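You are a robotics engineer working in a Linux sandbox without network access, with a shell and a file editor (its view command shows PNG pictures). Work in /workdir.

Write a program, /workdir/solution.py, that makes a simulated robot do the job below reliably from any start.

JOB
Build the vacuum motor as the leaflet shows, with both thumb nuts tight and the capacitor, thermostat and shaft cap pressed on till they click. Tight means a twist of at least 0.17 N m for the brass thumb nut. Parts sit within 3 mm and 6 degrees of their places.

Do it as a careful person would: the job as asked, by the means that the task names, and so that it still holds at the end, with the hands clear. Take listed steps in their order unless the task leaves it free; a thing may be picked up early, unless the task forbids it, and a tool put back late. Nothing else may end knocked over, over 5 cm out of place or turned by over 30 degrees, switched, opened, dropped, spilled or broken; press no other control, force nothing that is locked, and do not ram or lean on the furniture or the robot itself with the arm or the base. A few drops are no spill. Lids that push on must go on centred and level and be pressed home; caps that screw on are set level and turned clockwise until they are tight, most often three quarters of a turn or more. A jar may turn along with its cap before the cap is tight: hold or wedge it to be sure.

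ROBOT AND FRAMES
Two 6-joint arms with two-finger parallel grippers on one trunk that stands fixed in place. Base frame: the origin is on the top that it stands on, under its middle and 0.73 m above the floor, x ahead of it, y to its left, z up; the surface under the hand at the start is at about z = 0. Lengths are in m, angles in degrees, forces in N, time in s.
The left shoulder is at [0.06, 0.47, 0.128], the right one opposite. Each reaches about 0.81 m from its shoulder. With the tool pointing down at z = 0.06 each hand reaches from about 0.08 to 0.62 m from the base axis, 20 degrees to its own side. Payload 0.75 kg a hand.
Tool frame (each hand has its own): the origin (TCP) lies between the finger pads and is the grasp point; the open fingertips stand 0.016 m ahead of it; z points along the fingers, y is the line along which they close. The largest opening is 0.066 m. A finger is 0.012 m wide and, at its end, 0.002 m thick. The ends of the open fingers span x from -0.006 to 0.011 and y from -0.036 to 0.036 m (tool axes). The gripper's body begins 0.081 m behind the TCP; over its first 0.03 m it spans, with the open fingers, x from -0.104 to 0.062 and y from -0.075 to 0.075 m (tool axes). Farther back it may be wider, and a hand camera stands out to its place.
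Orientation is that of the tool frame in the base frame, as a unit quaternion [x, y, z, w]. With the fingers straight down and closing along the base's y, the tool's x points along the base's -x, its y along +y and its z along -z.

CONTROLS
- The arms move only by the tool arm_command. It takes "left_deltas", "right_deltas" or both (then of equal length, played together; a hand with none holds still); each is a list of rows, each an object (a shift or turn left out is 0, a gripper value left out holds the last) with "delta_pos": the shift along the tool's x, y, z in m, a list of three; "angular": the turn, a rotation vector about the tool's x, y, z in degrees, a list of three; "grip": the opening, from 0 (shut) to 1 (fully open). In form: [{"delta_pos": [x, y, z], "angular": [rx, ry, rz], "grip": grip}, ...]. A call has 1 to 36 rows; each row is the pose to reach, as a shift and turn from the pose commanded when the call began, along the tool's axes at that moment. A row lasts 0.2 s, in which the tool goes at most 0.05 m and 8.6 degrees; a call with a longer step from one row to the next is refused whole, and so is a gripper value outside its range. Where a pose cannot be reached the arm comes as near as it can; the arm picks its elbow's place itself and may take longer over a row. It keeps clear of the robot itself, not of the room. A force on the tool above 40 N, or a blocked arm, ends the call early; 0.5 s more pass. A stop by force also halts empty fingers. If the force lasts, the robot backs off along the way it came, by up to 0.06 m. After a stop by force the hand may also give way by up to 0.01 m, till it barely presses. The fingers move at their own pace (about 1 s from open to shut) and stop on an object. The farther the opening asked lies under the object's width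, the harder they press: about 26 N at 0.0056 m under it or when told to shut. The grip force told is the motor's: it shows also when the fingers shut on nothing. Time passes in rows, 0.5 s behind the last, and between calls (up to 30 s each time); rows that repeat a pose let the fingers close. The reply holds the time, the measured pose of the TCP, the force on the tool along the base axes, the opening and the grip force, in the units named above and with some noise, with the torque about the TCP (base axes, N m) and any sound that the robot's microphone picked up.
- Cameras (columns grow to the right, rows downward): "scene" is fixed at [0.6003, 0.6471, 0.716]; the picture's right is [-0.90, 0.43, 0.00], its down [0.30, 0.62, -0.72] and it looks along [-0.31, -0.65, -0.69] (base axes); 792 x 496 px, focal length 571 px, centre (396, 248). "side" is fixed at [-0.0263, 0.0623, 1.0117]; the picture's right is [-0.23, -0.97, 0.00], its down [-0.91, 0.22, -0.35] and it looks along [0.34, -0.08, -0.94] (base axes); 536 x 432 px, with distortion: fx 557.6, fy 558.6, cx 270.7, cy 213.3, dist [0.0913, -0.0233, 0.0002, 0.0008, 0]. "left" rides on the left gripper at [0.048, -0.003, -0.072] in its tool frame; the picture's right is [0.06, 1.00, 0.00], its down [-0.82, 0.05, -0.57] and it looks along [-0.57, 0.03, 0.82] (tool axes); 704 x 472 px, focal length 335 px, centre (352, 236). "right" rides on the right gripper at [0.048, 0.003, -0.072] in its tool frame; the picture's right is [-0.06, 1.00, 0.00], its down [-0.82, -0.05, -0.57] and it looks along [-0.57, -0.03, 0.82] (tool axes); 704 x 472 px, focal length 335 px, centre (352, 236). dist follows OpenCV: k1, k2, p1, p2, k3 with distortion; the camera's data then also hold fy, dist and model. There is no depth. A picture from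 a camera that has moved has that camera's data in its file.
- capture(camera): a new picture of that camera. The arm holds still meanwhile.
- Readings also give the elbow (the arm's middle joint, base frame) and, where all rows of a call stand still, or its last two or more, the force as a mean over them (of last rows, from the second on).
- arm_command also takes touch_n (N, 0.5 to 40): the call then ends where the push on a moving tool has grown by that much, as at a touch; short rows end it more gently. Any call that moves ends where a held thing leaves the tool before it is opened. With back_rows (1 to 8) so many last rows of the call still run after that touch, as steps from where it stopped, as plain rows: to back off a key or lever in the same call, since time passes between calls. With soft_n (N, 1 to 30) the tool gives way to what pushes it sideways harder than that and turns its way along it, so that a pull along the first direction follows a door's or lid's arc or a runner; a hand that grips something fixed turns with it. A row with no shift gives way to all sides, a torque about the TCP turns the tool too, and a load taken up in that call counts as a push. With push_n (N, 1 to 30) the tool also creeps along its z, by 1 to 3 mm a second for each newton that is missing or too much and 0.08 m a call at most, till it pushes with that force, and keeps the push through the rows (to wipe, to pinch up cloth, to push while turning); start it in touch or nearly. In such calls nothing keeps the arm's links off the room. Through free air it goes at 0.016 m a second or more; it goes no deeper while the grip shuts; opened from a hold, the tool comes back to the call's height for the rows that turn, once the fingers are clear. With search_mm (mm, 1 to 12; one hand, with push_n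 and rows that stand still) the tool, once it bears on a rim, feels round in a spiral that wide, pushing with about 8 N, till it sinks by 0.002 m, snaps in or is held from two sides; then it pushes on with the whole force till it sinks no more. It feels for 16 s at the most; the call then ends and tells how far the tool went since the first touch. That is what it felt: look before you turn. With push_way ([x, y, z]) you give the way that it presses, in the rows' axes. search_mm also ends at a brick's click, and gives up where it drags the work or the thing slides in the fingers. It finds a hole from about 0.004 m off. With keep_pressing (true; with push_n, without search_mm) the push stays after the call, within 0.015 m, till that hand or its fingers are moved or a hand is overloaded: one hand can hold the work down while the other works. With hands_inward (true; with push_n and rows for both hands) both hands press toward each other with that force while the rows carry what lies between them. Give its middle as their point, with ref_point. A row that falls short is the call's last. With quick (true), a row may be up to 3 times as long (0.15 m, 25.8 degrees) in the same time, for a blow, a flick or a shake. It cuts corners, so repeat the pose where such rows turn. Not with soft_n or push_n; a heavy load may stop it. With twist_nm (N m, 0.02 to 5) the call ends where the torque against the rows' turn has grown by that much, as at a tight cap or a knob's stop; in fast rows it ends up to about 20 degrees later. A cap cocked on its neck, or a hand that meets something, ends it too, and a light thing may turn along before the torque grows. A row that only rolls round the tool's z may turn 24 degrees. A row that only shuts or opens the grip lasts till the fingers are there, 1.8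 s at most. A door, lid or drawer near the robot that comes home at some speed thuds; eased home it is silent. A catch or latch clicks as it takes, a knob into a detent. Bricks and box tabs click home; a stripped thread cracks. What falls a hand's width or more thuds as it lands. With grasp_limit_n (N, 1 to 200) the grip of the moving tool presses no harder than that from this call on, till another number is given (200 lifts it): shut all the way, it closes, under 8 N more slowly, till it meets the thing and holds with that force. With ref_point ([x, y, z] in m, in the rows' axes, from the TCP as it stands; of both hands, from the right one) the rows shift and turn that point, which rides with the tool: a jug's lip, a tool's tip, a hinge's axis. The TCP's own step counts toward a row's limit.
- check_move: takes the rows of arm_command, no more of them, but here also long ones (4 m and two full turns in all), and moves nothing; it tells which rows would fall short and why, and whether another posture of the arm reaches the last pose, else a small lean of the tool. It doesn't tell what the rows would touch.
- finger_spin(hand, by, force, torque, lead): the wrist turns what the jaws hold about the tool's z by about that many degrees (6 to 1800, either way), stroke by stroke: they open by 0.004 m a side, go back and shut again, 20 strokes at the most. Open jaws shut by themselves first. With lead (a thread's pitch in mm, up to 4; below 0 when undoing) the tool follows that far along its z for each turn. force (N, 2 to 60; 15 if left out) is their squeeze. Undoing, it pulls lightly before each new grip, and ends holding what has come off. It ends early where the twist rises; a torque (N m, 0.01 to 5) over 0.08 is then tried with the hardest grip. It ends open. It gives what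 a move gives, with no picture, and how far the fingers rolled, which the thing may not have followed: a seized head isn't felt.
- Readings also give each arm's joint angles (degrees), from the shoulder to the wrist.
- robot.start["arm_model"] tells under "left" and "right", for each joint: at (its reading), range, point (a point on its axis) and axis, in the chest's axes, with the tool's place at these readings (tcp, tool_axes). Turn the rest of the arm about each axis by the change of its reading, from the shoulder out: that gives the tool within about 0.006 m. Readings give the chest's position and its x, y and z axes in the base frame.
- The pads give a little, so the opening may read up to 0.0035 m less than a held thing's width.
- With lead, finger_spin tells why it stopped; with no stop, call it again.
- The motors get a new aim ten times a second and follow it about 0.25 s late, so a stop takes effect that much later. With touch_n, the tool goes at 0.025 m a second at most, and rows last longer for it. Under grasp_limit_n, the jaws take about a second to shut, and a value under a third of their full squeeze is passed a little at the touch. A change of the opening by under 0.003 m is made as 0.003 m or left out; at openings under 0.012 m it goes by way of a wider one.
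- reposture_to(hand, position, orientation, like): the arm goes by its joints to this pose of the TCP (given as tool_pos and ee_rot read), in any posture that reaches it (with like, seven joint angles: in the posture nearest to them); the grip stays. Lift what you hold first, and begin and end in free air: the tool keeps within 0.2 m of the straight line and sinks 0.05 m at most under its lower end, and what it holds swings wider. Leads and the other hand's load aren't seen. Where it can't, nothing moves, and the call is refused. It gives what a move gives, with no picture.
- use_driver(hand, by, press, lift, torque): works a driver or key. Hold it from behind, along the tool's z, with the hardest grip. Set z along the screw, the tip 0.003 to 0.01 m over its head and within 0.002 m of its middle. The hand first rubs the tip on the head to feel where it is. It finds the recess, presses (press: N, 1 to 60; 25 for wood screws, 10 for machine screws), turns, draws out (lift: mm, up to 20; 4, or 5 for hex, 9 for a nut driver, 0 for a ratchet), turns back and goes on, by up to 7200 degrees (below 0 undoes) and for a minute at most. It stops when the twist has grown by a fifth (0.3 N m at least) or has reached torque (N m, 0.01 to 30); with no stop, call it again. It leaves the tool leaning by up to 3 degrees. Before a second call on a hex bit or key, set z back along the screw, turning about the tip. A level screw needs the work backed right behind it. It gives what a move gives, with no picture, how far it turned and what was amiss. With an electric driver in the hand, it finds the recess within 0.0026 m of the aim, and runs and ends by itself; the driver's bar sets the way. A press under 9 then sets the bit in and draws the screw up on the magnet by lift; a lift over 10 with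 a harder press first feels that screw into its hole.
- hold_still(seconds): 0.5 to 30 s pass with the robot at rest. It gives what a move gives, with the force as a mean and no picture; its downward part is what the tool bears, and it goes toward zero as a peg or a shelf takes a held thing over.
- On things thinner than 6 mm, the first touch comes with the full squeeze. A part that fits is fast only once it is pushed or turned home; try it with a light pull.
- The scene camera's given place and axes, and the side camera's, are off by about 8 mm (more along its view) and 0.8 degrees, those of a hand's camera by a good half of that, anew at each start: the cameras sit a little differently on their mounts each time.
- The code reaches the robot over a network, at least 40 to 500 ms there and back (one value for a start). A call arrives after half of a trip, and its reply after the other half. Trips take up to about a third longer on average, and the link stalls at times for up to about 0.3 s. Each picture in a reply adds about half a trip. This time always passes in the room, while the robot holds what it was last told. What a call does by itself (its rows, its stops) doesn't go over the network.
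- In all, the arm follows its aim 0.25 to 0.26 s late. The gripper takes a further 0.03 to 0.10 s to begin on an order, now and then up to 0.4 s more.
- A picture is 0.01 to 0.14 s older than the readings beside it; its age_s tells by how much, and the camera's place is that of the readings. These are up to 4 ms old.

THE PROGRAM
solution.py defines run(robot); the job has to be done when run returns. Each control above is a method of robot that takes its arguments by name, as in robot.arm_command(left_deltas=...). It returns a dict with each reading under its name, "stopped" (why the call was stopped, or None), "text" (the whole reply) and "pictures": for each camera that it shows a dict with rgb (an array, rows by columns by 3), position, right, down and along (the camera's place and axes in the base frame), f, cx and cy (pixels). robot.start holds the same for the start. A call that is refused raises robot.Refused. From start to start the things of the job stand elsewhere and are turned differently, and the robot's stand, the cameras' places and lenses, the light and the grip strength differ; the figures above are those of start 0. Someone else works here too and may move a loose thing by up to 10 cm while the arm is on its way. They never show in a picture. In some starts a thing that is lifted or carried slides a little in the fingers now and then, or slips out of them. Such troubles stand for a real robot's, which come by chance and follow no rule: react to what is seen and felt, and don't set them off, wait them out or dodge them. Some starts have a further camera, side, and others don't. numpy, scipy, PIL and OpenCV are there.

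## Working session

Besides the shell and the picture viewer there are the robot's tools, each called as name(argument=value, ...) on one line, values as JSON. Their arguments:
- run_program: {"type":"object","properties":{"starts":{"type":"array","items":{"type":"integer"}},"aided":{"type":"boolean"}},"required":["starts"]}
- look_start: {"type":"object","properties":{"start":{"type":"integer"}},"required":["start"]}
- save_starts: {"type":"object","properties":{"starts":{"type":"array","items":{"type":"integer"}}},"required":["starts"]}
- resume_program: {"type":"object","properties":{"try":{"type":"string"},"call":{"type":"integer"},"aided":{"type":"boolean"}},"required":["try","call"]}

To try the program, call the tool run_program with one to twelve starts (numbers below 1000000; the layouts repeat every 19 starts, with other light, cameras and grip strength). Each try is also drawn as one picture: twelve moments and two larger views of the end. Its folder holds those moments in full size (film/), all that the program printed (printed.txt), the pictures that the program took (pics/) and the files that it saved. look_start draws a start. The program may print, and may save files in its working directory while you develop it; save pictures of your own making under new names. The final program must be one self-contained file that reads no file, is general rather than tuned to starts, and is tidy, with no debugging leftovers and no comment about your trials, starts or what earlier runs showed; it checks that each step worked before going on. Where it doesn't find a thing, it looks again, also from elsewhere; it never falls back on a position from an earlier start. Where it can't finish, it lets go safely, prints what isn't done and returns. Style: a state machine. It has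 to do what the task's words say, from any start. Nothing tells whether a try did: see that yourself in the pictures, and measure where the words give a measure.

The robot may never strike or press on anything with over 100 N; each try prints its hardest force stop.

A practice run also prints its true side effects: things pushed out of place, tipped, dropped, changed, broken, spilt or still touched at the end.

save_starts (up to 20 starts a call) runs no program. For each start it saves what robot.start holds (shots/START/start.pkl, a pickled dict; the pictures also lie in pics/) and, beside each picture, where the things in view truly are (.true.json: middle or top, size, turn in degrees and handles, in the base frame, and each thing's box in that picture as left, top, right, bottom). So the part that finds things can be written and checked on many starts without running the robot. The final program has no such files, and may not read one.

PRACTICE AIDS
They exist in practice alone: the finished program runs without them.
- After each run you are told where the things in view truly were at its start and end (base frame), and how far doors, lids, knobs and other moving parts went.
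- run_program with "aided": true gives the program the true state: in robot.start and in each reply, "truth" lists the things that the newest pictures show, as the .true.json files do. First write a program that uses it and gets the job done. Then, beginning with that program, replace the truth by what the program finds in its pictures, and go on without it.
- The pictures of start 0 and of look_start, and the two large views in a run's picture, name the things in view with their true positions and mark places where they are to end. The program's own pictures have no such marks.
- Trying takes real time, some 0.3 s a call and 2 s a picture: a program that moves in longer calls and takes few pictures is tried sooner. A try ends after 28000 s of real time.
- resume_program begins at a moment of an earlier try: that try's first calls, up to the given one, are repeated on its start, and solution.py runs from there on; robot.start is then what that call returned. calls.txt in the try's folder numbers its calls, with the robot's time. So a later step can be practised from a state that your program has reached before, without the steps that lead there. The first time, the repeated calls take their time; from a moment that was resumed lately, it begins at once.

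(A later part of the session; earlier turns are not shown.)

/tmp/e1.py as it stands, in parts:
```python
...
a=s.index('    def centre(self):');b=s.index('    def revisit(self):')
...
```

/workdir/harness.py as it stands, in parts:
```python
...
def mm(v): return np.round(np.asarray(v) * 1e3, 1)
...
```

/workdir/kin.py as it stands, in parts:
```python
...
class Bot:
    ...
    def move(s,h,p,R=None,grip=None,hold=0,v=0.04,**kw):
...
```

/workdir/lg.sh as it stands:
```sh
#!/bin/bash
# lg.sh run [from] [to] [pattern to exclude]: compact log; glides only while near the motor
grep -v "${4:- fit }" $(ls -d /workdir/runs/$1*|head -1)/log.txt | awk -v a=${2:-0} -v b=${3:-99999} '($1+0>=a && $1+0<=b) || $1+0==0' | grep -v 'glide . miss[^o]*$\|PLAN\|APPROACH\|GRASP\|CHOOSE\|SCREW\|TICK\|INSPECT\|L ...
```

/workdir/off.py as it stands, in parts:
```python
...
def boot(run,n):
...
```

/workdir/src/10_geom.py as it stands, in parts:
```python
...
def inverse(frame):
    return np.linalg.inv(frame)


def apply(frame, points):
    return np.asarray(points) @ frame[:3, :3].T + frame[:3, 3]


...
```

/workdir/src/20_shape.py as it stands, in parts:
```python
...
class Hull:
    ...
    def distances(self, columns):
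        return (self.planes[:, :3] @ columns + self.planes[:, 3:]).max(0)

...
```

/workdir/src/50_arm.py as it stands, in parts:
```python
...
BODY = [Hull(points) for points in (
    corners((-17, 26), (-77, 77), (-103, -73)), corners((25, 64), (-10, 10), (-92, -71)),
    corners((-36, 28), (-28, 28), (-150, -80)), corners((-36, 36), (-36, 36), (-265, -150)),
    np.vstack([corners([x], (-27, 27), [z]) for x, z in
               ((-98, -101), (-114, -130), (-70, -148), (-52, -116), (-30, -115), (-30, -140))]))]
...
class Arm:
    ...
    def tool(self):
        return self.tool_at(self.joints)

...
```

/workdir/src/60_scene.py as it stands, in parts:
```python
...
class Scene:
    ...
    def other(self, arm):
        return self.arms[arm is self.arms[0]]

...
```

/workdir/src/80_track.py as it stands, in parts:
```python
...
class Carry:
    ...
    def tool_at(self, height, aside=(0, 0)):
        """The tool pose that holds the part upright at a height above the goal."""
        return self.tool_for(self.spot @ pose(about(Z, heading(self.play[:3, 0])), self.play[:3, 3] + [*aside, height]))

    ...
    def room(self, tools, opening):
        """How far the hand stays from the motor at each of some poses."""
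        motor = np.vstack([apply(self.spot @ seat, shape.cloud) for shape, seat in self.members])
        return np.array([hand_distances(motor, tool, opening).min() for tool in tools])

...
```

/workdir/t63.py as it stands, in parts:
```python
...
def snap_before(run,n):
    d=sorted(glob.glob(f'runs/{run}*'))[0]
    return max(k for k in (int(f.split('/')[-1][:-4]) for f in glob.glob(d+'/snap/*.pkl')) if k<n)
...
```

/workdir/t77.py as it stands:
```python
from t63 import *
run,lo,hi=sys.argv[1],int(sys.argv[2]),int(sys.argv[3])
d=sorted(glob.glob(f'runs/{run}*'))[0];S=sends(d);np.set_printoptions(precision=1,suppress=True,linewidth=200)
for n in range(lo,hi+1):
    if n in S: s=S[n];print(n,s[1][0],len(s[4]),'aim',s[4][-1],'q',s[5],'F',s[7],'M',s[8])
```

```bash
cd /workdir && ls runs/044_start37/dbg | awk -F_ '$1>=800 && $1<=1035' | tr '\n' ' '; echo; cat mont.py; W=200 ./lg.sh 044_start37 800 1035 NOTHING | head -120
```

```text
0804_left.jpg 0809_left.jpg 0809_right.jpg 0812_left.jpg 0812_right.jpg 0819_left.jpg 0822_left.jpg 0827_left.jpg 0843_left.jpg 0859_left.jpg 0862_left.jpg 0878_left.jpg 0887_left.jpg 0896_left.jpg 0905_left.jpg 0914_left.jpg 0923_left.jpg 0932_left.jpg 0935_left.jpg 0944_left.jpg 0957_left.jpg 0978_left.jpg 0986_left.jpg 1002_left.jpg 1018_left.jpg 1035_left.jpg 
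# mont.py cols scale run:name ...  -> v/a.png
from dev import *
import sys
ims=[]
for a in sys.argv[3:]:
    r,n=a.split(':');d=sorted(glob.glob(f'runs/{r}*'))[0]
    im=np.ascontiguousarray(np.array(Image.open(glob.glob(f'{d}/dbg/*{n}*.jpg')[0]).convert('RGB')));cv2.putText(im,a,(5,40),0,1.3,(255,255,0),3);ims.append(im)
sheet(ims,int(sys.argv[1]),'v/a.png',float(sys.argv[2]))
0 0s SURVEY thermostat cpu2 12:31 66MB
802 1520s gripped miss [1.1 -1. 0.4] w20.4
804 1523s fit l n1 0.64 shown 0.65 d [0.1 0.9 -1.7]
804 1523s fit l n1 0.63 shown 0.65 d [0. 0.9 -1.9]
804 1523s CHECK held [-1.6 0. 1.3] [-0.1 0.3 -0.] w20.4 
804 1523s BRING thumb nut cpu237 13:04 210MB
807 1533s INSERT thumb nut cpu238 13:04 210MB
809 1533s fit l n1 0.65 shown 0.65 d [0. -0.1 0.1]
809 1533s fit l n1 0.64 shown 0.64 d [-0.1 -0.2 0.7]
809 1533s CHECK held [-1.5 0.1 1.2] [-0.1 0.3 -0.] w20.4 
809 1533s fit l n16 0.60 shown 0.40 d [-1.3 0.4 0.4]
809 1533s fit l n1 0.56 shown 1.00 d [0.6 -0.1 0.6]
809 1533s fit r n16 0.64 shown 0.99 d [0.2 0.1 -0.5]
809 1533s fit r n1 0.51 shown 1.00 d [0.3 0. 0.9]
809 1533s fit r n1 0.65 shown 1.00 d [0.5 0.7 -0.]
809 1533s WATCH [-0.6 1.8 19.2] [-0. -0.6 0.2] play [-0.1 0.5 0.] [0. 0. 0.3] held [-1.6 0.1 1.4] [-0. 0.2 -0.]
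810 1537s off [-0. -0.7 9.5] [0.3 -0.4 0.2] F[0.3, 1.4, 3.0] w20.4 
812 1537s fit l n1 0.63 shown 0.65 d [-0. -0. 0.2]
812 1537s fit l n1 0.63 shown 0.65 d [-0.1 -0. 0.4]
812 1537s CHECK held [-1.6 0. 1.4] [-0.1 0.2 -0.] w20.4 
812 1537s fit l n16 0.55 shown 0.42 d [-0. -0. -0.6]
812 1537s fit l n1 0.49 shown 1.00 d [0. 0.2 -0.8]
812 1537s fit l n16 0.58 shown 0.42 d [-0.1 0.1 -1.7]
812 1537s fit l n1 0.48 shown 1.00 d [0.1 0.1 -0.]
812 1537s fit r n16 0.66 shown 0.99 d [0.3 0.3 -0.7]
812 1537s fit r n1 0.51 shown 1.00 d [0.1 -0.1 0.4]
812 1537s fit r n1 0.58 shown 1.00 d [0. 0. 0.2]
812 1537s WATCH [0.3 -0.7 9.] [0.2 -0.4 0.2] play [-0.1 0.5 -0.] [0. 0. 0.3] held [-1.6 0. 1.4] [-0.1 0.1 -0.]
813 1542s off [0.4 -0.3 3.8] [-0.2 -0. 0.1] F[1.1, -2.0, 3.4] w20.4 
814 1543s off [0.4 0.1 -0.7] [-0.1 -0.1 0.1] F[8.5, -14.6, 4.4] w20.4 
815 1544s shove off [0.3 -0.1 -3.7] [-0.1 -0.1 0.1] F[8.7, -12.0, 3.0] w20.4 
816 1546s off [-0.1 0.1 -6.5] [-0. 0.1 0.1] F[5.4, -8.5, 6.8] w20.4 
816 1546s CENTRE thumb nut cpu242 13:04 210MB
819 1549s fit l n16 0.58 shown 0.42 d [0.2 0.2 -0.7]
819 1549s fit l n1 0.00 shown 0.00 d [0. 0. 0.]
820 1552s off [-5.9 -0.5 -10.6] [-0.3 5.1 0.1] F[-7.2, 10.8, -3.4] w28.5 
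822 1552s fit l n16 0.61 shown 0.57 d [-0.2 0.1 -0.2]
822 1552s fit l n1 0.00 shown 0.00 d [0. 0. 0.]
824 1557s stroke sw72 72 tips[0.7 -1.2 2.2] w20.4 tw 20
824 1557s CENTRE thumb nut cpu243 13:05 210MB
827 1559s fit l n16 0.61 shown 0.58 d [0.2 -0.1 -0.1]
827 1559s fit l n1 0.00 shown 0.00 d [0. 0. 0.]
827 1559s TIGHTEN thumb nut cpu244 13:05 210MB
840 1576s stroke sw72 108 tips[0.6 -0.6 2.6] w20.4 tw 1 4 3 5 3 4 8 4 2 4 15 25
840 1576s CENTRE thumb nut cpu244 13:05 210MB
843 1578s fit l n16 0.58 shown 0.64 d [-0.2 0.1 -0.1]
843 1578s fit l n1 0.00 shown 0.00 d [0. 0. 0.]
843 1578s TIGHTEN thumb nut cpu244 13:05 210MB
856 1595s stroke sw69 144 tips[0.6 -0. 2.7] w20.4 tw 2 5 1 2 2 2 4 3 0 3 7 20
856 1595s CENTRE thumb nut cpu244 13:06 210MB
859 1598s fit l n16 0.59 shown 0.65 d [0.2 0.1 0.2]
859 1598s fit l n1 0.00 shown 0.00 d [0. 0. 0.]
860 1600s off [-3.4 4.3 -9.4] [1.9 4.7 -47.1] F[8.8, -15.0, 4.8] w28.5 
862 1601s fit l n16 0.58 shown 0.62 d [-0.1 -0. -0.1]
862 1601s fit l n1 0.00 shown 0.00 d [0. 0. 0.]
862 1601s TIGHTEN thumb nut cpu245 13:06 210MB
875 1617s stroke sw66 180 tips[0.9 -0.4 0.7] w20.4 tw 1 3 4 3 6 4 2 3 3 4 -1 20
875 1617s CENTRE thumb nut cpu245 13:07 210MB
878 1620s fit l n16 0.58 shown 0.63 d [0.1 0.2 0.1]
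878 1620s fit l n1 0.00 shown 0.00 d [0. 0. 0.]
884 1633s stroke sw69 387 tips[0.1 0.1 1.1] w20.7 tw 6 2 3
884 1633s CENTRE thumb nut cpu246 13:07 210MB
887 1636s fit l n16 0.63 shown 0.60 d [0.1 -0.1 0.]
887 1636s fit l n1 0.00 shown 0.00 d [0. 0. 0.]
893 1649s stroke sw63 576 tips[-0.4 0.6 1.3] w20.7 tw 6 8 4
893 1649s CENTRE thumb nut cpu246 13:08 210MB
896 1651s fit l n16 0.62 shown 0.61 d [0. -0. 0.]
896 1651s fit l n1 0.00 shown 0.00 d [0. 0. 0.]
902 1664s stroke sw63 765 tips[-0.3 -0. 1.1] w20.7 tw 4 3 4
902 1664s CENTRE thumb nut cpu247 13:08 210MB
905 1667s fit l n16 0.62 shown 0.60 d [-0. 0.2 0.1]
905 1667s fit l n1 0.00 shown 0.00 d [0. 0. 0.]
911 1680s stroke sw63 954 tips[-0.1 -0.1 1.5] w20.7 tw 8 3 1
911 1680s CENTRE thumb nut cpu248 13:09 210MB
914 1682s fit l n16 0.62 shown 0.60 d [0. -0. -0.1]
914 1682s fit l n1 0.00 shown 0.00 d [0. 0. 0.]
920 1696s stroke sw63 1143 tips[-0.3 0.3 1.4] w20.7 tw 4 5 2
920 1696s CENTRE thumb nut cpu248 13:09 210MB
923 1698s fit l n16 0.62 shown 0.60 d [-0.1 0. -0.1]
923 1698s fit l n1 0.00 shown 0.00 d [0. 0. 0.]
929 1711s stroke sw63 1332 tips[0. -0. 3.1] w20.7 tw 4 3 4
929 1711s CENTRE thumb nut cpu249 13:09 210MB
932 1713s fit l n16 0.63 shown 0.59 d [-0.1 -0.1 -0.1]
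932 1713s fit l n1 0.00 shown 0.00 d [0. 0. 0.]
933 1715s off [-3.7 6.1 -10.6] [2.3 4.9 -62.2] F[9.0, -15.4, 4.3] w27.6 
935 1716s fit l n16 0.61 shown 0.59 d [-0. 0. 0.2]
935 1716s fit l n1 0.00 shown 0.00 d [0. 0. 0.]
941 1730s stroke sw60 1512 tips[-0.2 0.4 -0.7] w20.7 tw 0 4 3
941 1730s CENTRE thumb nut cpu250 13:10 210MB
944 1732s fit l n16 0.60 shown 0.60 d [-0.1 -0.1 -0.]
944 1732s fit l n1 0.00 shown 0.00 d [0. 0. 0.]
954 1749s stroke sw60 1692 tips[-0.4 0.3 0.3] w20.4 tw 9 3 0 4 5 1 6
954 1749s CENTRE thumb nut cpu250 13:11 210MB
957 1752s fit l n16 0.61 shown 0.61 d [-0.1 0.1 -0.]
957 1752s fit l n1 0.00 shown 0.00 d [0. 0. 0.]
975 1778s stroke sw60 1872 tips[-0.7 0.8 0.1] w20.4 tw -1 5 8 7 1 7 1 4 5 7 2 5 1 6 5
975 1778s CENTRE thumb nut cpu251 13:12 210MB
978 1780s fit l n16 0.59 shown 0.61 d [-0. -0.2 -0.1]
978 1780s fit l n1 0.00 shown 0.00 d [0. 0. 0.]
983 1788s stroke sw60 1920 tips[-0.4 0. -1.1] w20.7 tw 2 3 4 18
983 1788s CENTRE thumb nut cpu252 13:12 210MB
986 1790s fit l n16 0.56 shown 0.64 d [0. 0. -0.]
986 1790s fit l n1 0.00 shown 0.00 d [0. 0. 0.]
986 1790s TIGHTEN thumb nut cpu252 13:12 210MB
999 1807s stroke sw63 1956 tips[-0.2 0.2 -0.7] w20.4 tw 4 6 3 5 3 1 6 3 8 5 5 27
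999 1807s CENTRE thumb nut cpu252 13:13 210MB
1002 1810s fit l n16 0.57 shown 0.64 d [0.2 0.2 -0.4]
1002 1810s fit l n1 0.00 shown 0.00 d [0. 0. 0.]
1002 1810s TIGHTEN thumb nut cpu253 13:13 210MB
1015 1826s stroke sw63 1992 tips[-0.1 0.2 -0.4] w20.4 tw 2 5 2 1 3 5 5 5 5 6 4 23
1015 1826s CENTRE thumb nut cpu253 13:14 210MB
1018 1828s fit l n16 0.56 shown 0.65 d [-0.2 -0.3 -0.1]
1018 1828s fit l n1 0.00 shown 0.00 d [0. 0. 0.]
1018 1828s fit l n16 0.55 shown 0.64 d [-0.4 -0.3 -0.1]
1018 1828s fit l n1 0.00 shown 0.00 d [0. 0. 0.]
1018 1828s TIGHTEN thumb nut cpu254 13:14 210MB
1031 1846s stroke sw63 2028 tips[0.3 -0.2 -0.9] w20.4 tw 3 2 5 1 9 4 2 5 6 7 13 26
1035 1850s SHOWS l True 0.69 shown 1.00 [0.2 -0.3 -1.1] [-0.2 0.4 0.]
```

```bash
cd /workdir && python3 mont.py 2 1.0 044_start37:0812_r 044_start37:0822_l 044_start37:0827_l 044_start37:0843_l && python3 t77.py 044_start37 820 842
```

```text
820 l 5 aim [-58.3  27.5  58.    0.5  94.    1. ] q [-58.3  27.7  58.7   0.7  93.7   0.9] F [-7.2, 10.8, -3.4] M [-0.2, -0.07, -0.01]
821 l 1 aim [-58.3  26.7  58.2   0.6  93.8   1. ] q [-58.3  27.8  58.1   0.7  94.2   0.9] F [-5.1, 7.1, -4.4] M [-0.24, -0.1, 0.0]
823 l 3 aim [-58.3  26.7  58.2   0.6  93.8  -6. ] q [-58.3  27.7  58.2   0.8  94.1  -5.9] F [0.1, -0.8, 0.2] M [0.09, 0.18, 0.0]
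824 l 5 aim [-58.3  26.7  58.2   0.6  93.8  66. ] q [-58.4  27.7  58.3   0.5  94.2  65.1] F [-0.3, -0.1, 2.3] M [-0.31, -0.07, 0.2]
825 l 1 aim [-58.4  26.6  57.7   0.5  94.3  65.2] q [-58.4  27.7  58.3   0.5  94.2  65. ] F [-2.8, 6.0, -5.5] M [-0.42, -0.11, 0.01]
826 l 1 aim [-58.4  26.6  57.7   0.5  94.3  65.2] q [-58.3  27.8  58.1   0.4  94.6  65. ] F [-5.0, 9.7, -5.6] M [-0.18, -0.18, 0.01]
828 l 5 aim [-58.4  26.6  57.7   0.5  94.3  15. ] q [-58.3  27.9  57.8   0.7  94.4  15. ] F [0.9, 1.4, 0.1] M [-0.18, -0.1, 0.0]
829 l 2 aim [-58.4  26.6  57.7   0.5  94.3  18. ] q [-58.3  27.9  57.9   0.7  94.4  17.4] F [-1.3, 2.4, -0.3] M [-0.28, -0.05, 0.01]
830 l 2 aim [-58.4  26.6  57.7   0.5  94.3  21. ] q [-58.3  27.9  57.9   0.7  94.4  20.7] F [1.2, -1.6, -0.7] M [-0.02, 0.1, 0.04]
831 l 2 aim [-58.4  26.6  57.7   0.5  94.3  24. ] q [-58.3  27.9  58.    0.7  94.3  23.4] F [6.7, -8.7, 3.8] M [0.21, 0.24, 0.03]
832 l 2 aim [-58.4  26.6  57.7   0.5  94.3  27. ] q [-58.3  27.9  57.9   0.5  94.4  26.4] F [4.1, -5.8, -0.6] M [0.03, 0.15, 0.05]
833 l 2 aim [-58.4  26.6  57.7   0.5  94.3  30. ] q [-58.3  27.9  57.9   0.7  94.4  29.5] F [-1.3, 2.6, 0.0] M [-0.18, -0.03, 0.03]
834 l 2 aim [-58.4  26.6  57.7   0.5  94.3  33. ] q [-58.3  27.9  57.9   0.7  94.4  32.4] F [-2.0, 3.1, 0.0] M [-0.19, 0.05, 0.04]
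835 l 2 aim [-58.4  26.6  57.7   0.5  94.3  36. ] q [-58.3  28.   57.8   0.7  94.5  35.6] F [1.6, -0.7, 0.5] M [-0.02, 0.05, 0.08]
836 l 2 aim [-58.4  26.6  57.7   0.5  94.3  39. ] q [-58.4  27.9  57.9   0.7  94.5  38.4] F [-0.9, 2.0, -0.1] M [-0.17, -0.07, 0.04]
837 l 2 aim [-58.4  26.6  57.7   0.5  94.3  42. ] q [-58.3  27.9  57.8   0.7  94.6  41.6] F [0.1, 0.7, 0.3] M [-0.09, 0.07, 0.02]
838 l 2 aim [-58.4  26.6  57.7   0.5  94.3  45. ] q [-58.4  27.9  57.8   0.7  94.6  44.2] F [1.2, -0.6, -0.1] M [-0.02, 0.08, 0.04]
839 l 2 aim [-58.4  26.6  57.7   0.5  94.3  48. ] q [-58.4  27.8  58.    0.7  94.4  46.7] F [1.3, -1.4, 0.9] M [-0.05, 0.16, 0.15]
840 l 2 aim [-58.4  26.6  57.7   0.5  94.3  51. ] q [-58.4  27.9  57.9   0.7  94.6  49. ] F [2.9, -4.6, 1.3] M [0.01, 0.34, 0.25]
841 l 1 aim [-58.4  26.8  57.4   0.7  94.7  49.1] q [-58.3  27.9  58.    0.6  94.5  49.5] F [-5.4, 8.9, -3.9] M [-0.26, -0.11, -0.04]
842 l 1 aim [-58.4  26.8  57.4   0.7  94.7  49.1] q [-58.3  27.9  57.9   0.6  94.8  49.4] F [-5.9, 9.1, -5.2] M [-0.17, -0.19, -0.02]
```

View /workdir/v/a.png

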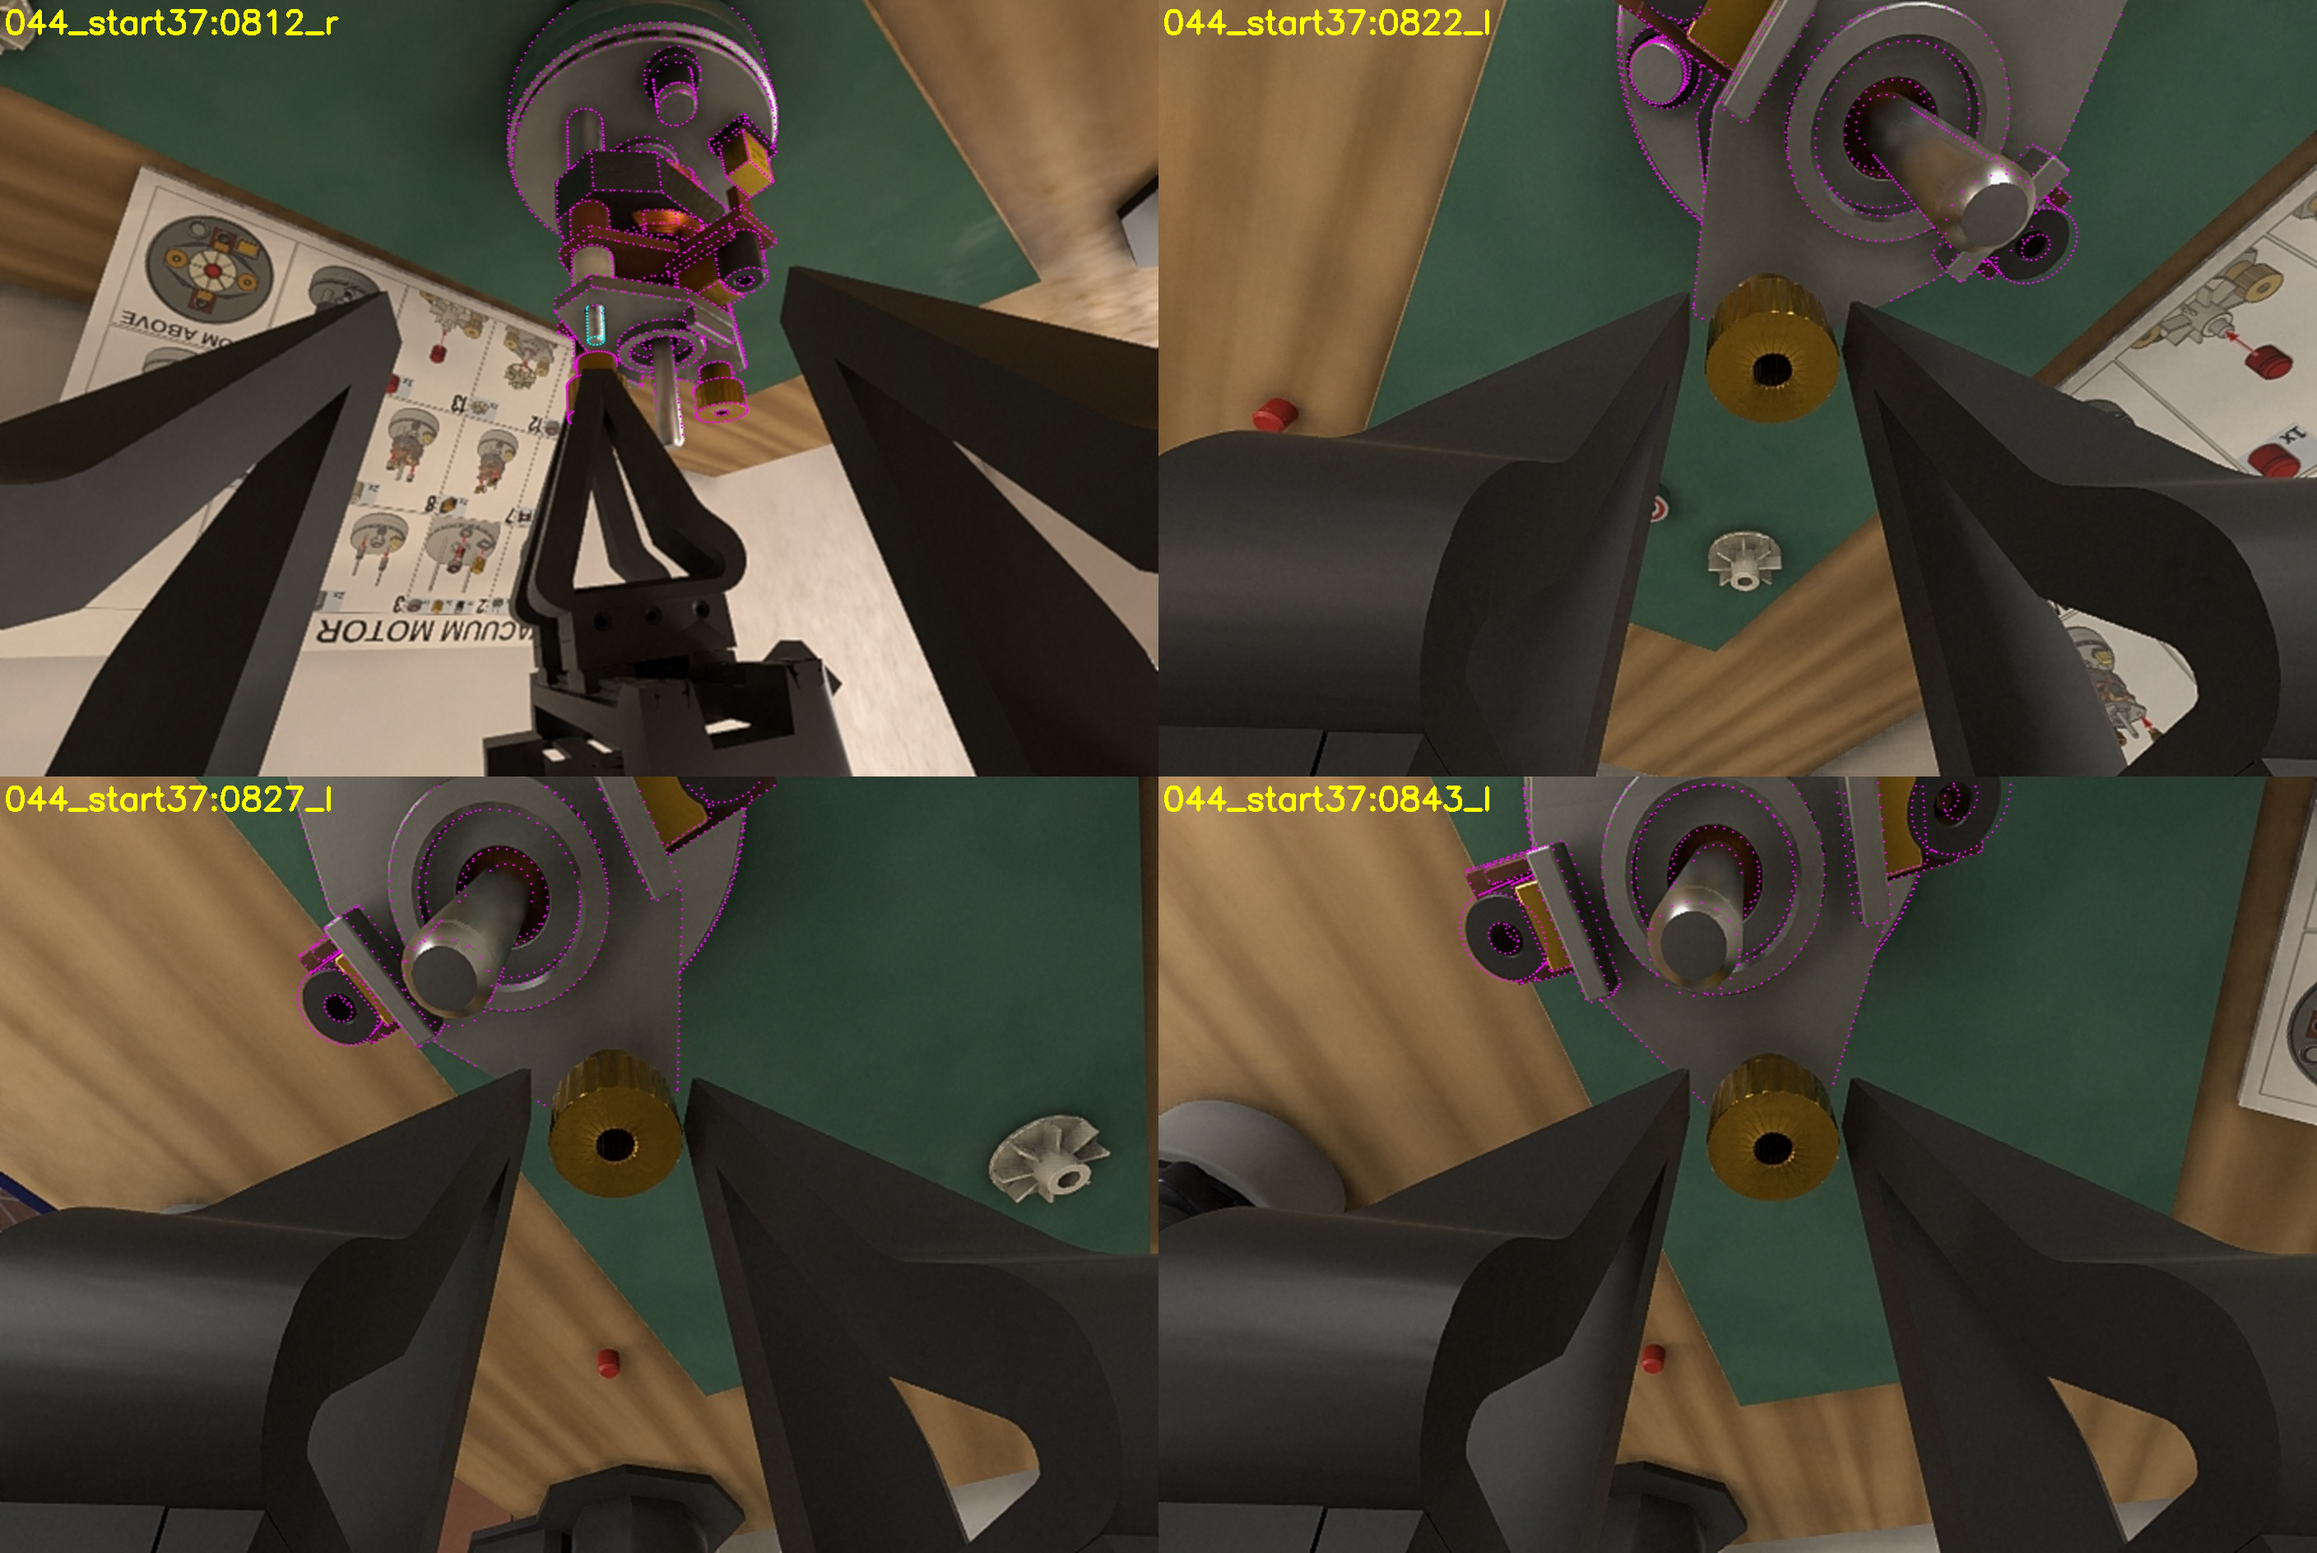

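```bash
cd /workdir && cat t76.py t63.py off.py | head -120; python3 t77.py 044_start37 878 886;  python3 t77.py 044_start37 975 1000
```

```text
"clearance from the motor along each send: RUN lo hi"
from t63 import *
import sys
run,lo,hi=sys.argv[1],int(sys.argv[2]),int(sys.argv[3])
d=sorted(glob.glob(f'runs/{run}*'))[0]
n=max(k for k in (int(f.split('/')[-1][:-4]) for f in glob.glob(d+'/snap/*.pkl')) if k<=lo)
m,job,d=boot(run,n);sc=job.scene
motor=np.vstack([m.apply(f,s.cloud) for s,f in sc.bodies()])
f=open(d+'/sends.pkl','rb')
while True:
    try: s=pickle.load(f)
    except EOFError: break
    if lo<=s[0]<=hi:
        a=job.arms[s[1]=='right'];q0,a0,aims,q1=s[2:6]
        path=[x-(a.aim_for(x)-x) for x in aims]
        fine=np.vstack([np.linspace(u,v,4)[1:] for u,v in zip([q0]+path,path)])
        D=np.array([np.r_[m.hand_distances(motor,a.tool_at(q),.066),a.forearm_distance(a.tool_at(q),motor)] for q in fine])
        print(s[0],s[1],len(aims),'from',m.mm(a.tool_at(q0)[:3,3]),'to',m.mm(a.tool_at(q1)[:3,3]),'min',m.mm(D.min(0)),'at',D.argmin(0)//3,'F',s[7],'miss',(q1-path[-1]).round(1))
from off import *
import pickle
def sends(d):
    f=open(d+'/sends.pkl','rb');o={}
    while True:
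        try: r=pickle.load(f);o[r[0]]=r
        except EOFError: return o
def snap_before(run,n):
    d=sorted(glob.glob(f'runs/{run}*'))[0]
    return max(k for k in (int(f.split('/')[-1][:-4]) for f in glob.glob(d+'/snap/*.pkl')) if k<n)
if __name__=='__main__':
  for run,n in (('042_start22',634),('042_start23',473),('042_start20',152),('042_start32',200)):
    m,job,d=boot(run,snap_before(run,n));S=sends(d)
    a=job.move.arm;q=S[n][5] if n in S else a.joints_for(m.shift(z=job.move.source.rise)@job.move.start@job.move.grasp.frame)
    t=a.tool_at(q);elbow=a.shoulder+a.lengths[0]*(m.about(m.Z,q[0])@m.about(m.Y,q[1]+a.bend))[:,2];wrist=t[:3,3]-a.lengths[2]*t[:3,2]
    print(run,n,a.name,'q',q,'tool',m.mm(t[:3,3]),'z',t[:3,2],'elbow',m.mm(elbow),'wrist',m.mm(wrist),'housing',m.mm(job.scene.housing[:3,3]),'lean',job.move.grasp.lean,a.lengths)
    motor=np.vstack([m.apply(f,s.cloud) for s,f in job.scene.bodies()])
    for name,(p,r) in dict(fore=(elbow,wrist),hand=(wrist,t[:3,3])).items():
        u=m.unit(r-p);s=np.clip((motor-p)@u,0,np.linalg.norm(r-p));dd=np.linalg.norm(motor-p-s[:,None]*u,axis=1);k=dd.argmin();print('  ',name,m.mm(dd[k]),'at',m.mm(s[k]),m.mm(motor[k]))
    print('   clearance',m.mm(job.scene.clearance(t,.03,job.scene.obstacles([job.thing]))))
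"offline: load src+harness, restore a snapshot"
from dev import *
import sys,types
def boot(run,n):
    mod=types.ModuleType('sol');sys.modules['sol']=mod;g=mod.__dict__
    for f in sorted(glob.glob('/workdir/src/*.py'))+['/workdir/harness.py']: exec(compile(open(f).read(),f,'exec'),g)
    g['LOG']=lambda *a:print(*a)
    g['ROBOT']=types.SimpleNamespace(n=0,t=0)
    d=sorted(glob.glob(f'/workdir/runs/{run}*'))[0]
    job,state=g['unsnap'](f'{d}/snap/{n}.pkl',None);g['JOB']=job
    for a in job.arms: vars(a).setdefault('lag', np.zeros(6)); vars(a).setdefault('burden', 0); vars(a).setdefault('skew', np.zeros(6)); vars(a).setdefault('told', a.forward(a.joints))
    return mod,job,d
def picture(m,job,d,name,width=None):
    f=glob.glob(f'{d}/pics/{name}*.png')[0][:-4];a=job.arms['right' in f.split('/')[-1]]
    p=m.Picture(load(f),a);p.joints=a.backward(p.read@m.inverse(a.nominal_mount));p.width=width or a.width
    return a.mask_fingers(p)
def picfile(d,n):
    "the picture of call n"
    caps=[int(l.split()[0]) for l in open(d+'/calls.txt') if 'capture' in l]
    fs=[f for f in sorted(glob.glob(d+'/pics/*.png'),key=lambda f:int(f.split('/')[-1].split('_')[0])) if not f.split('/')[-1].startswith('000_')]
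    return dict(zip(caps[::-1],fs[::-1]))[n][:-4]
def pic(m,job,d,n,width=None):
    f=picfile(d,n);a=job.arms['right' in f.split('/')[-1]]
    p=m.Picture(load(f),a);p.joints=a.backward(p.read@m.inverse(a.nominal_mount));p.width=width or a.width
    return a.mask_fingers(p)
def all_pics(m,job,d,upto):
    out=[]
    for f in sorted(glob.glob(d+'/pics/*.png')):
        k=int(f.split('/')[-1].split('_')[0])
        if 0<k<=upto:
            a=job.arms['right' in f.split('/')[-1]];p=m.Picture(load(f[:-4]),a);p.joints=a.backward(p.read@m.inverse(a.nominal_mount));p.width=.066;out.append(a.mask_fingers(p))
    return out
879 l 5 aim [-58.4  26.6  58.2   0.7  93.9  -3. ] q [-58.3  27.8  58.3   0.7  94.3  -2.9] F [-3.9, 8.8, -1.1] M [-0.27, -0.09, -0.04]
880 l 5 aim [-58.4  26.6  58.2   0.7  93.9  66. ] q [-58.3  27.7  58.4   0.7  94.1  65.6] F [1.9, -2.6, 2.6] M [0.13, -0.01, 0.06]
881 l 6 aim [-58.4  26.6  58.2   0.7  93.9  -3. ] q [-58.3  27.7  58.4   0.7  94.1  -2.9] F [0.5, 1.6, -0.8] M [-0.03, 0.03, -0.04]
882 l 5 aim [-58.4  26.6  58.2   0.7  93.9  66. ] q [-58.3  27.6  58.6   0.7  93.9  65.5] F [1.5, -3.6, 1.8] M [0.15, 0.03, 0.02]
883 l 6 aim [-58.4  26.6  58.2   0.7  93.9  -3. ] q [-58.3  27.7  58.4   0.7  94.1  -2.9] F [-0.2, 1.0, 0.8] M [-0.05, 0.07, -0.03]
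884 l 5 aim [-58.4  26.6  58.2   0.7  93.9  66. ] q [-58.3  27.7  58.4   0.7  94.1  65.6] F [1.1, -2.5, 1.4] M [0.13, 0.05, 0.03]
885 l 1 aim [-58.3  26.6  58.2   0.7  94.1  65.7] q [-58.3  27.8  58.4   0.7  94.1  65.6] F [4.6, -7.8, 4.3] M [0.13, 0.1, -0.01]
886 l 1 aim [-58.3  26.6  58.2   0.7  94.1  65.7] q [-58.3  27.8  58.4   0.6  94.4  65.6] F [-6.0, 9.5, -4.8] M [-0.17, -0.17, -0.02]
975 l 2 aim [-58.2  26.3  58.8   0.5  93.7  60. ] q [-58.2  27.4  59.2   0.7  93.6  59.7] F [4.4, -7.3, 2.6] M [0.26, 0.16, 0.05]
976 l 1 aim [-58.3  26.1  59.1   0.8  93.4  59.7] q [-58.2  27.4  59.2   0.7  93.6  59.7] F [3.0, -4.1, 1.0] M [0.15, 0.21, -0.01]
977 l 1 aim [-58.3  26.1  59.1   0.8  93.4  59.7] q [-58.2  27.5  59.    0.7  93.9  59.8] F [-5.7, 8.8, -4.1] M [-0.16, -0.15, 0.0]
979 l 5 aim [-58.3  26.1  59.1   0.8  93.4   0. ] q [-58.2  27.4  59.3   0.5  93.4  -0. ] F [3.6, -6.7, 0.0] M [-0.03, 0.22, -0.05]
980 l 2 aim [-58.3  26.1  59.1   0.8  93.4  12. ] q [-58.3  27.5  59.3   0.5  93.5  11.7] F [2.8, -2.2, -0.1] M [0.06, 0.04, 0.02]
981 l 2 aim [-58.3  26.1  59.1   0.8  93.4  24. ] q [-58.3  27.4  59.3   0.6  93.4  23.8] F [1.7, -1.0, 0.6] M [0.08, -0.02, 0.03]
982 l 2 aim [-58.3  26.1  59.1   0.8  93.4  36. ] q [-58.3  27.5  59.3   0.6  93.5  35.4] F [2.7, -3.4, 0.6] M [0.14, 0.04, 0.04]
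983 l 2 aim [-58.3  26.1  59.1   0.8  93.4  48. ] q [-58.3  27.4  59.4   0.6  93.4  46.6] F [0.9, -2.0, -1.0] M [-0.11, 0.09, 0.18]
984 l 1 aim [-58.3  26.2  59.3   0.7  93.2  46.6] q [-58.3  27.4  59.4   0.6  93.4  46.7] F [1.0, -0.6, 0.6] M [-0.14, -0.02, 0.0]
985 l 1 aim [-58.3  26.2  59.3   0.7  93.2  46.6] q [-58.3  27.4  59.4   0.6  93.4  46.6] F [0.6, 0.4, -2.4] M [-0.2, -0.03, 0.04]
987 l 4 aim [-58.3  26.2  59.3   0.7  93.2  13.5] q [-58.3  27.4  59.2   0.7  93.5  13.4] F [3.0, -3.0, -0.2] M [0.1, 0.02, -0.01]
988 l 2 aim [-58.3  26.2  59.3   0.7  93.2  16.5] q [-58.3  27.4  59.2   0.7  93.5  16.1] F [-2.9, 3.2, 0.2] M [-0.09, -0.07, 0.04]
989 l 2 aim [-58.3  26.2  59.3   0.7  93.2  19.5] q [-58.3  27.4  59.3   0.7  93.4  18.8] F [3.8, -4.5, 1.4] M [0.17, 0.07, 0.06]
990 l 2 aim [-58.3  26.2  59.3   0.7  93.2  22.5] q [-58.3  27.4  59.3   0.7  93.4  22.1] F [-2.7, 4.3, -0.5] M [-0.15, -0.09, 0.03]
991 l 2 aim [-58.3  26.2  59.3   0.7  93.2  25.5] q [-58.3  27.5  59.1   0.7  93.6  24.9] F [3.0, -5.8, 1.8] M [0.17, 0.04, 0.05]
992 l 2 aim [-58.3  26.2  59.3   0.7  93.2  28.5] q [-58.3  27.5  59.1   0.7  93.6  27.9] F [3.4, -6.4, 1.4] M [0.16, 0.09, 0.03]
993 l 2 aim [-58.3  26.2  59.3   0.7  93.2  31.5] q [-58.3  27.4  59.2   0.6  93.5  30.9] F [3.6, -4.5, 1.2] M [0.11, 0.05, 0.01]
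994 l 2 aim [-58.3  26.2  59.3   0.7  93.2  34.5] q [-58.3  27.4  59.2   0.6  93.5  34. ] F [3.3, -5.4, 0.5] M [0.11, 0.09, 0.06]
995 l 2 aim [-58.3  26.2  59.3   0.7  93.2  37.5] q [-58.3  27.4  59.2   0.6  93.5  36.9] F [4.6, -8.6, 4.4] M [0.19, 0.1, 0.03]
996 l 2 aim [-58.3  26.2  59.3   0.7  93.2  40.5] q [-58.3  27.4  59.2   0.8  93.4  40.2] F [5.1, -7.6, 5.4] M [0.15, 0.09, 0.08]
997 l 2 aim [-58.3  26.2  59.3   0.7  93.2  43.5] q [-58.3  27.4  59.3   0.8  93.4  43. ] F [5.6, -8.5, 4.8] M [0.16, 0.1, 0.05]
998 l 2 aim [-58.3  26.2  59.3   0.7  93.2  46.5] q [-58.3  27.4  59.3   0.8  93.4  45.8] F [5.1, -9.0, 4.4] M [0.17, 0.2, 0.05]
999 l 2 aim [-58.3  26.2  59.3   0.7  93.2  49.5] q [-58.3  27.4  59.3   0.8  93.3  47.7] F [5.9, -8.1, 5.6] M [0.14, 0.28, 0.27]
1000 l 1 aim [-58.4  26.1  59.2   0.8  93.2  47.8] q [-58.3  27.4  59.3   0.8  93.4  47.6] F [2.0, -4.4, 0.1] M [-0.08, 0.08, 0.05]
```

```bash
cd /workdir && cat > t78.py <<'E'
"hand-to-hand distance while rolling: RUN snap"
from t63 import *
import sys
run,n=sys.argv[1],int(sys.argv[2])
m,job,d=boot(run,snap_before(run,n+1));a=job.move.arm;h=job.scene.other(a)
cloud=h.cloud()
print('helper',m.mm(h.tool[:3,3]),h.joints.round(0),'worker',m.mm(a.tool[:3,3]),a.joints.round(0))
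for roll in range(-30,100,6):
    t=a.tool_at(np.r_[a.joints[:5],roll]);loc=m.apply(m.inverse(t),cloud)
    ds=np.array([p.distances(loc.T).min() for p in m.BODY]);k=m.BODY[ds.argmin()].distances(loc.T).argmin()
    print(roll,m.mm(ds),'helper-local',m.mm(m.apply(m.inverse(h.tool),cloud[k])),'motor',m.mm(job.carry.room([t],.0264)))
E
python3 t78.py 044_start37 843
```

```text
helper [242. -18. 237.] [ 74.   8.  82. -15.  62.  35.] worker [314.7  54.5 189.9] [-58.  28.  58.   1.  95.  49.]
-30 [23.5 67.6 32.6 18.2 46.3] helper-local [-114.   27. -130.] motor [0.6]
-24 [23.4 73.3 32.6 22.6 44.9] helper-local [-114.   27. -130.] motor [-1.]
-18 [18.3 78.  34.3 26.  43.6] helper-local [-17.5  36.9 -25. ] motor [-0.2]
-12 [21.7 79.  35.1 26.3 42.3] helper-local [-8.5 41.8 -7. ] motor [2.]
-6 [23.8 74.5 33.  23.  41. ] helper-local [-105.  -27. -112.] motor [4.4]
0 [23.8 80.3 33.1 19.  39.1] helper-local [-105.  -27. -112.] motor [6.5]
6 [23.8 82.3 33.1 14.5 34.6] helper-local [-105.  -27. -112.] motor [8.2]
12 [23.8 82.3 29.6 13.3 33.4] helper-local [-105.  -18. -112.] motor [8.8]
18 [23.7 82.2 29.5 13.  26. ] helper-local [-105.  -18. -112.] motor [8.9]
24 [22.9 81.4 29.5 10.3 14.9] helper-local [-105.   -9. -112.] motor [9.]
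30 [22.  77.7 29.4 10.1 10.1] helper-local [-27.  -54.9 -47. ] motor [9.1]
36 [26.9 74.6 29.4 12.3  7.5] helper-local [-27.  -38.8 -47. ] motor [9.3]
42 [34.1 80.3 29.3 11.9  5.5] helper-local [-27.  -36.9 -47. ] motor [9.5]
48 [44.9 87.4 29.4 12.   3.1] helper-local [-36. -28. -80.] motor [9.5]
54 [54.9 88.3 29.4 14.   4. ] helper-local [-36. -28. -80.] motor [9.3]
60 [62.2 90.9 31.6 18.8  4.4] helper-local [-36. -28. -80.] motor [7.5]
66 [67.9 90.9 32.9 23.1  4.3] helper-local [-36. -28. -80.] motor [5.4]
72 [72.6 90.9 32.9 26.7  3.7] helper-local [-36. -28. -80.] motor [2.9]
78 [73.6 91.  33.  26.9  3.2] helper-local [-36.  28. -80.] motor [0.6]
84 [69.1 91.5 33.  23.6  3.9] helper-local [-36.  28. -80.] motor [0.2]
90 [63.7 91.5 30.8 19.6  4.3] helper-local [-36.  28. -80.] motor [-1.4]
96 [57.  88.  29.9 15.   4.1] helper-local [-36.  28. -80.] motor [-0.3]
```

```bash
cd /workdir && ./sm.sh 044_start31; W=170 ./lg.sh 044_start31 96 135 NOTHING | grep -v " fit " | head -60
```

```text
== 044_start31
0-107 200s thermosta: l50 l10* I L p12 p17 + +
107-458 714s capacitor: l50 slid l10* [133!e part is not where it was] [198!the part was not found] [262!the part was not found] [328!the part was not found] [394!the part was not found] l30* v I L p12 p17 + +
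458-487 55s bearing: r30* I L + +
487-524 65s steel spa: l30* I L - +
524-716 332s steel spa: l40* I slid W wwssswssswssswssswssswssL I [634!the part does not go in] l-40* I L + +
716-749 62s field coi: l10* I slid wwL + +
749-837 162s armature: l-50* [762 stopped in row 4 (left hand): the held thing left the tool; ] [762!the part slipped] l50* I I L - +
837-882 74s brush pla: l20* I I I L + +
882-916 56s brush: l10* I W wwLsws - +
916-946 59s brush: r-5* I slid W w slid W wsL + +
946-992 80s nylon spa: r20* I wsLs + -
992-1023 53s nylon spa: r10* I sL + +
1023-1058 65s end brack: r10* I slid ww I L + +
1058-1422 480s thumb nut: r10* I sL C C C C C C C C C C C C C C C C C C C C C C C C T C T + +
1422-1578 228s thumb nut: r5* I W wwsL C C C C C C C C T C T + +
1578-1614 63s bearing: r20* I I L + +
1614-1644 61s fan: r20* I L + +
1644-1673 50s shaft cap: r10* I L p12 - +
1673-1675 9s : 
0 0s SURVEY thermostat cpu2 12:32 66MB
97 187s CHECK held [1.4 0.1 1.] [0.3 -0.3 0.] w14.7 
97 187s WATCH [-0.9 0.9 10.] [0.3 0.5 0.4] held [1.3 0.1 1.3] [0.3 -0.3 0.]
98 190s off [0.1 0.1 5.3] [0. -0.2 0.5] F[7.2, -16.5, 1.7] w14.7 
99 191s off [-0.3 -0.5 -4.2] [0.1 0.1 0.6] F[1.6, -2.1, 7.2] w14.7 
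100 192s off [-0.3 -0.7 -4.5] [-0.1 -0.1 0.6] F[3.3, -7.0, 11.0] w15.0 
100 192s CLICK thermostat cpu62 12:38 156MB
101 195s press 12 off [-0.3 -0.8 -4.5] [-0.2 -0.1 0.6] F[-3.6, 11.3, 9.6] w14.7 
102 196s ! arm_command None ['heard: snap']
102 196s press 17 off [-0.2 -0.5 -5.5] [-0.1 -0.1 0.6] F[0.6, -1.1, 18.1] w14.7 ['snap']
106 200s SHOWS l True 0.76 shown 1.00 [-0.3 0. -0.3] [0.3 0.2 -0.]
107 200s SHOWS r True 0.54 shown 1.00 [0.4 -0.1 0.1] [0.2 -0. 0.]
107 200s move left lean 50 20.0 cost 3.9 [100. 144. 0.]
113 218s seen capacitor q1.61 lead 0.72 n0 at [268. 357.1 18.5] moved [0.1 -0.1 -0.4] 1deg tilt 90 mark 0.12
118 227s gripped miss [-0.4 0.4 -0.7] w18.9
120 230s CHECK held [-0.2 0.1 0.1] [1.3 0.7 0.1] w18.9 
120 230s PUT_DOWN capacitor cpu69 12:39 182MB
123 243s CHECK held [-0.1 -3.2 -0.6] [-2.4 0.5 -0.2] w18.9 SLID
128 251s move left lean 10 20.0 cost 1.5 goal
133 263s TROUBLE the part is not where it was
133 263s RECOVER capacitor cpu71 12:40 163MB
```

```bash
cd /workdir && for r in runs/044_*; do echo $r; grep stroke $r/printed.txt | awk '{printf "%s ", $4}' ; echo; done | cut -c1-260
```

```text
runs/044_start25

runs/044_start28

runs/044_start30

runs/044_start31

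runs/044_start33

runs/044_start34

runs/044_start37

runs/044_start38

runs/044_start40

runs/044_start41

runs/044_start46

runs/044_start48
```

```bash
cd /workdir && ls runs/044_start31 | head; cat lg.sh; for r in runs/044_*; do echo -n "$r: "; grep -h stroke $r/log.txt | awk '{printf "%s ", substr($4,3)}' ; echo; done | cut -c1-260; ls runs/044_start31/dbg | awk -F_ '$1>=107 && $1<=135' | tr '\n' ' '
```

```text
calls.txt
dbg
film
film.png
log.txt
pics
printed.txt
sends.pkl
snap
solution.py
#!/bin/bash
# lg.sh run [from] [to] [pattern to exclude]: compact log; glides only while near the motor
grep -v "${4:- fit }" $(ls -d /workdir/runs/$1*|head -1)/log.txt | awk -v a=${2:-0} -v b=${3:-99999} '($1+0>=a && $1+0<=b) || $1+0==0' | grep -v 'glide . miss[^o]*$\|PLAN\|APPROACH\|GRASP\|CHOOSE\|SCREW\|TICK\|INSPECT\|LOWER\|RELEASE' | sed 's/  */ /g;s/\[ /[/g;s/ \]/]/g;s/glide . miss.* off /off /;s/ play \[0. 0. 0.\] \[0. 0. 0.\]//;s/ M\[[^]]*\]//' | cut -c1-${W:-170}
runs/044_start25: 99 99 102 99 102 102 102 105 99 69 66 63 66 63 63 60 69 72 69 69 69 63 
runs/044_start28: 102 99 102 102 96 99 102 102 105 99 66 63 60 63 63 63 57 57 63 57 57 57 57 63 66 
runs/044_start30: 99 102 99 102 105 102 102 102 102 102 96 102 93 93 93 99 99 99 105 102 90 96 
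runs/044_start31: 30 33 42 30 30 30 39 42 36 42 36 42 42 45 33 42 42 36 33 45 33 30 33 36 30 99 105 105 105 105 108 105 108 102 
runs/044_start33: 96 99 102 102 99 99 93 105 102 99 117 114 108 102 114 111 105 105 
runs/044_start34: 102 105 102 105 105 105 105 105 105 93 99 102 105 93 99 102 99 96 102 102 99 
runs/044_start37: 99 99 102 108 99 105 111 96 99 72 72 69 66 69 63 63 63 63 63 60 60 60 60 63 63 63 
runs/044_start38: 96 96 96 99 96 96 99 102 102 99 96 99 99 99 99 99 99 99 102 102 99 102 87 
runs/044_start40: 105 105 111 105 102 111 114 114 102 63 69 66 72 69 72 72 69 66 63 69 69 69 
runs/044_start41: 
runs/044_start46: 96 96 102 99 102 105 99 96 96 99 96 93 90 90 93 96 96 99 99 
runs/044_start48: 96 99 96 96 99 102 99 102 96 96 111 114 102 108 108 105 105 108 105 114 
0107_right.jpg 0113_left.jpg 0120_left.jpg 0123_left.jpg 
```

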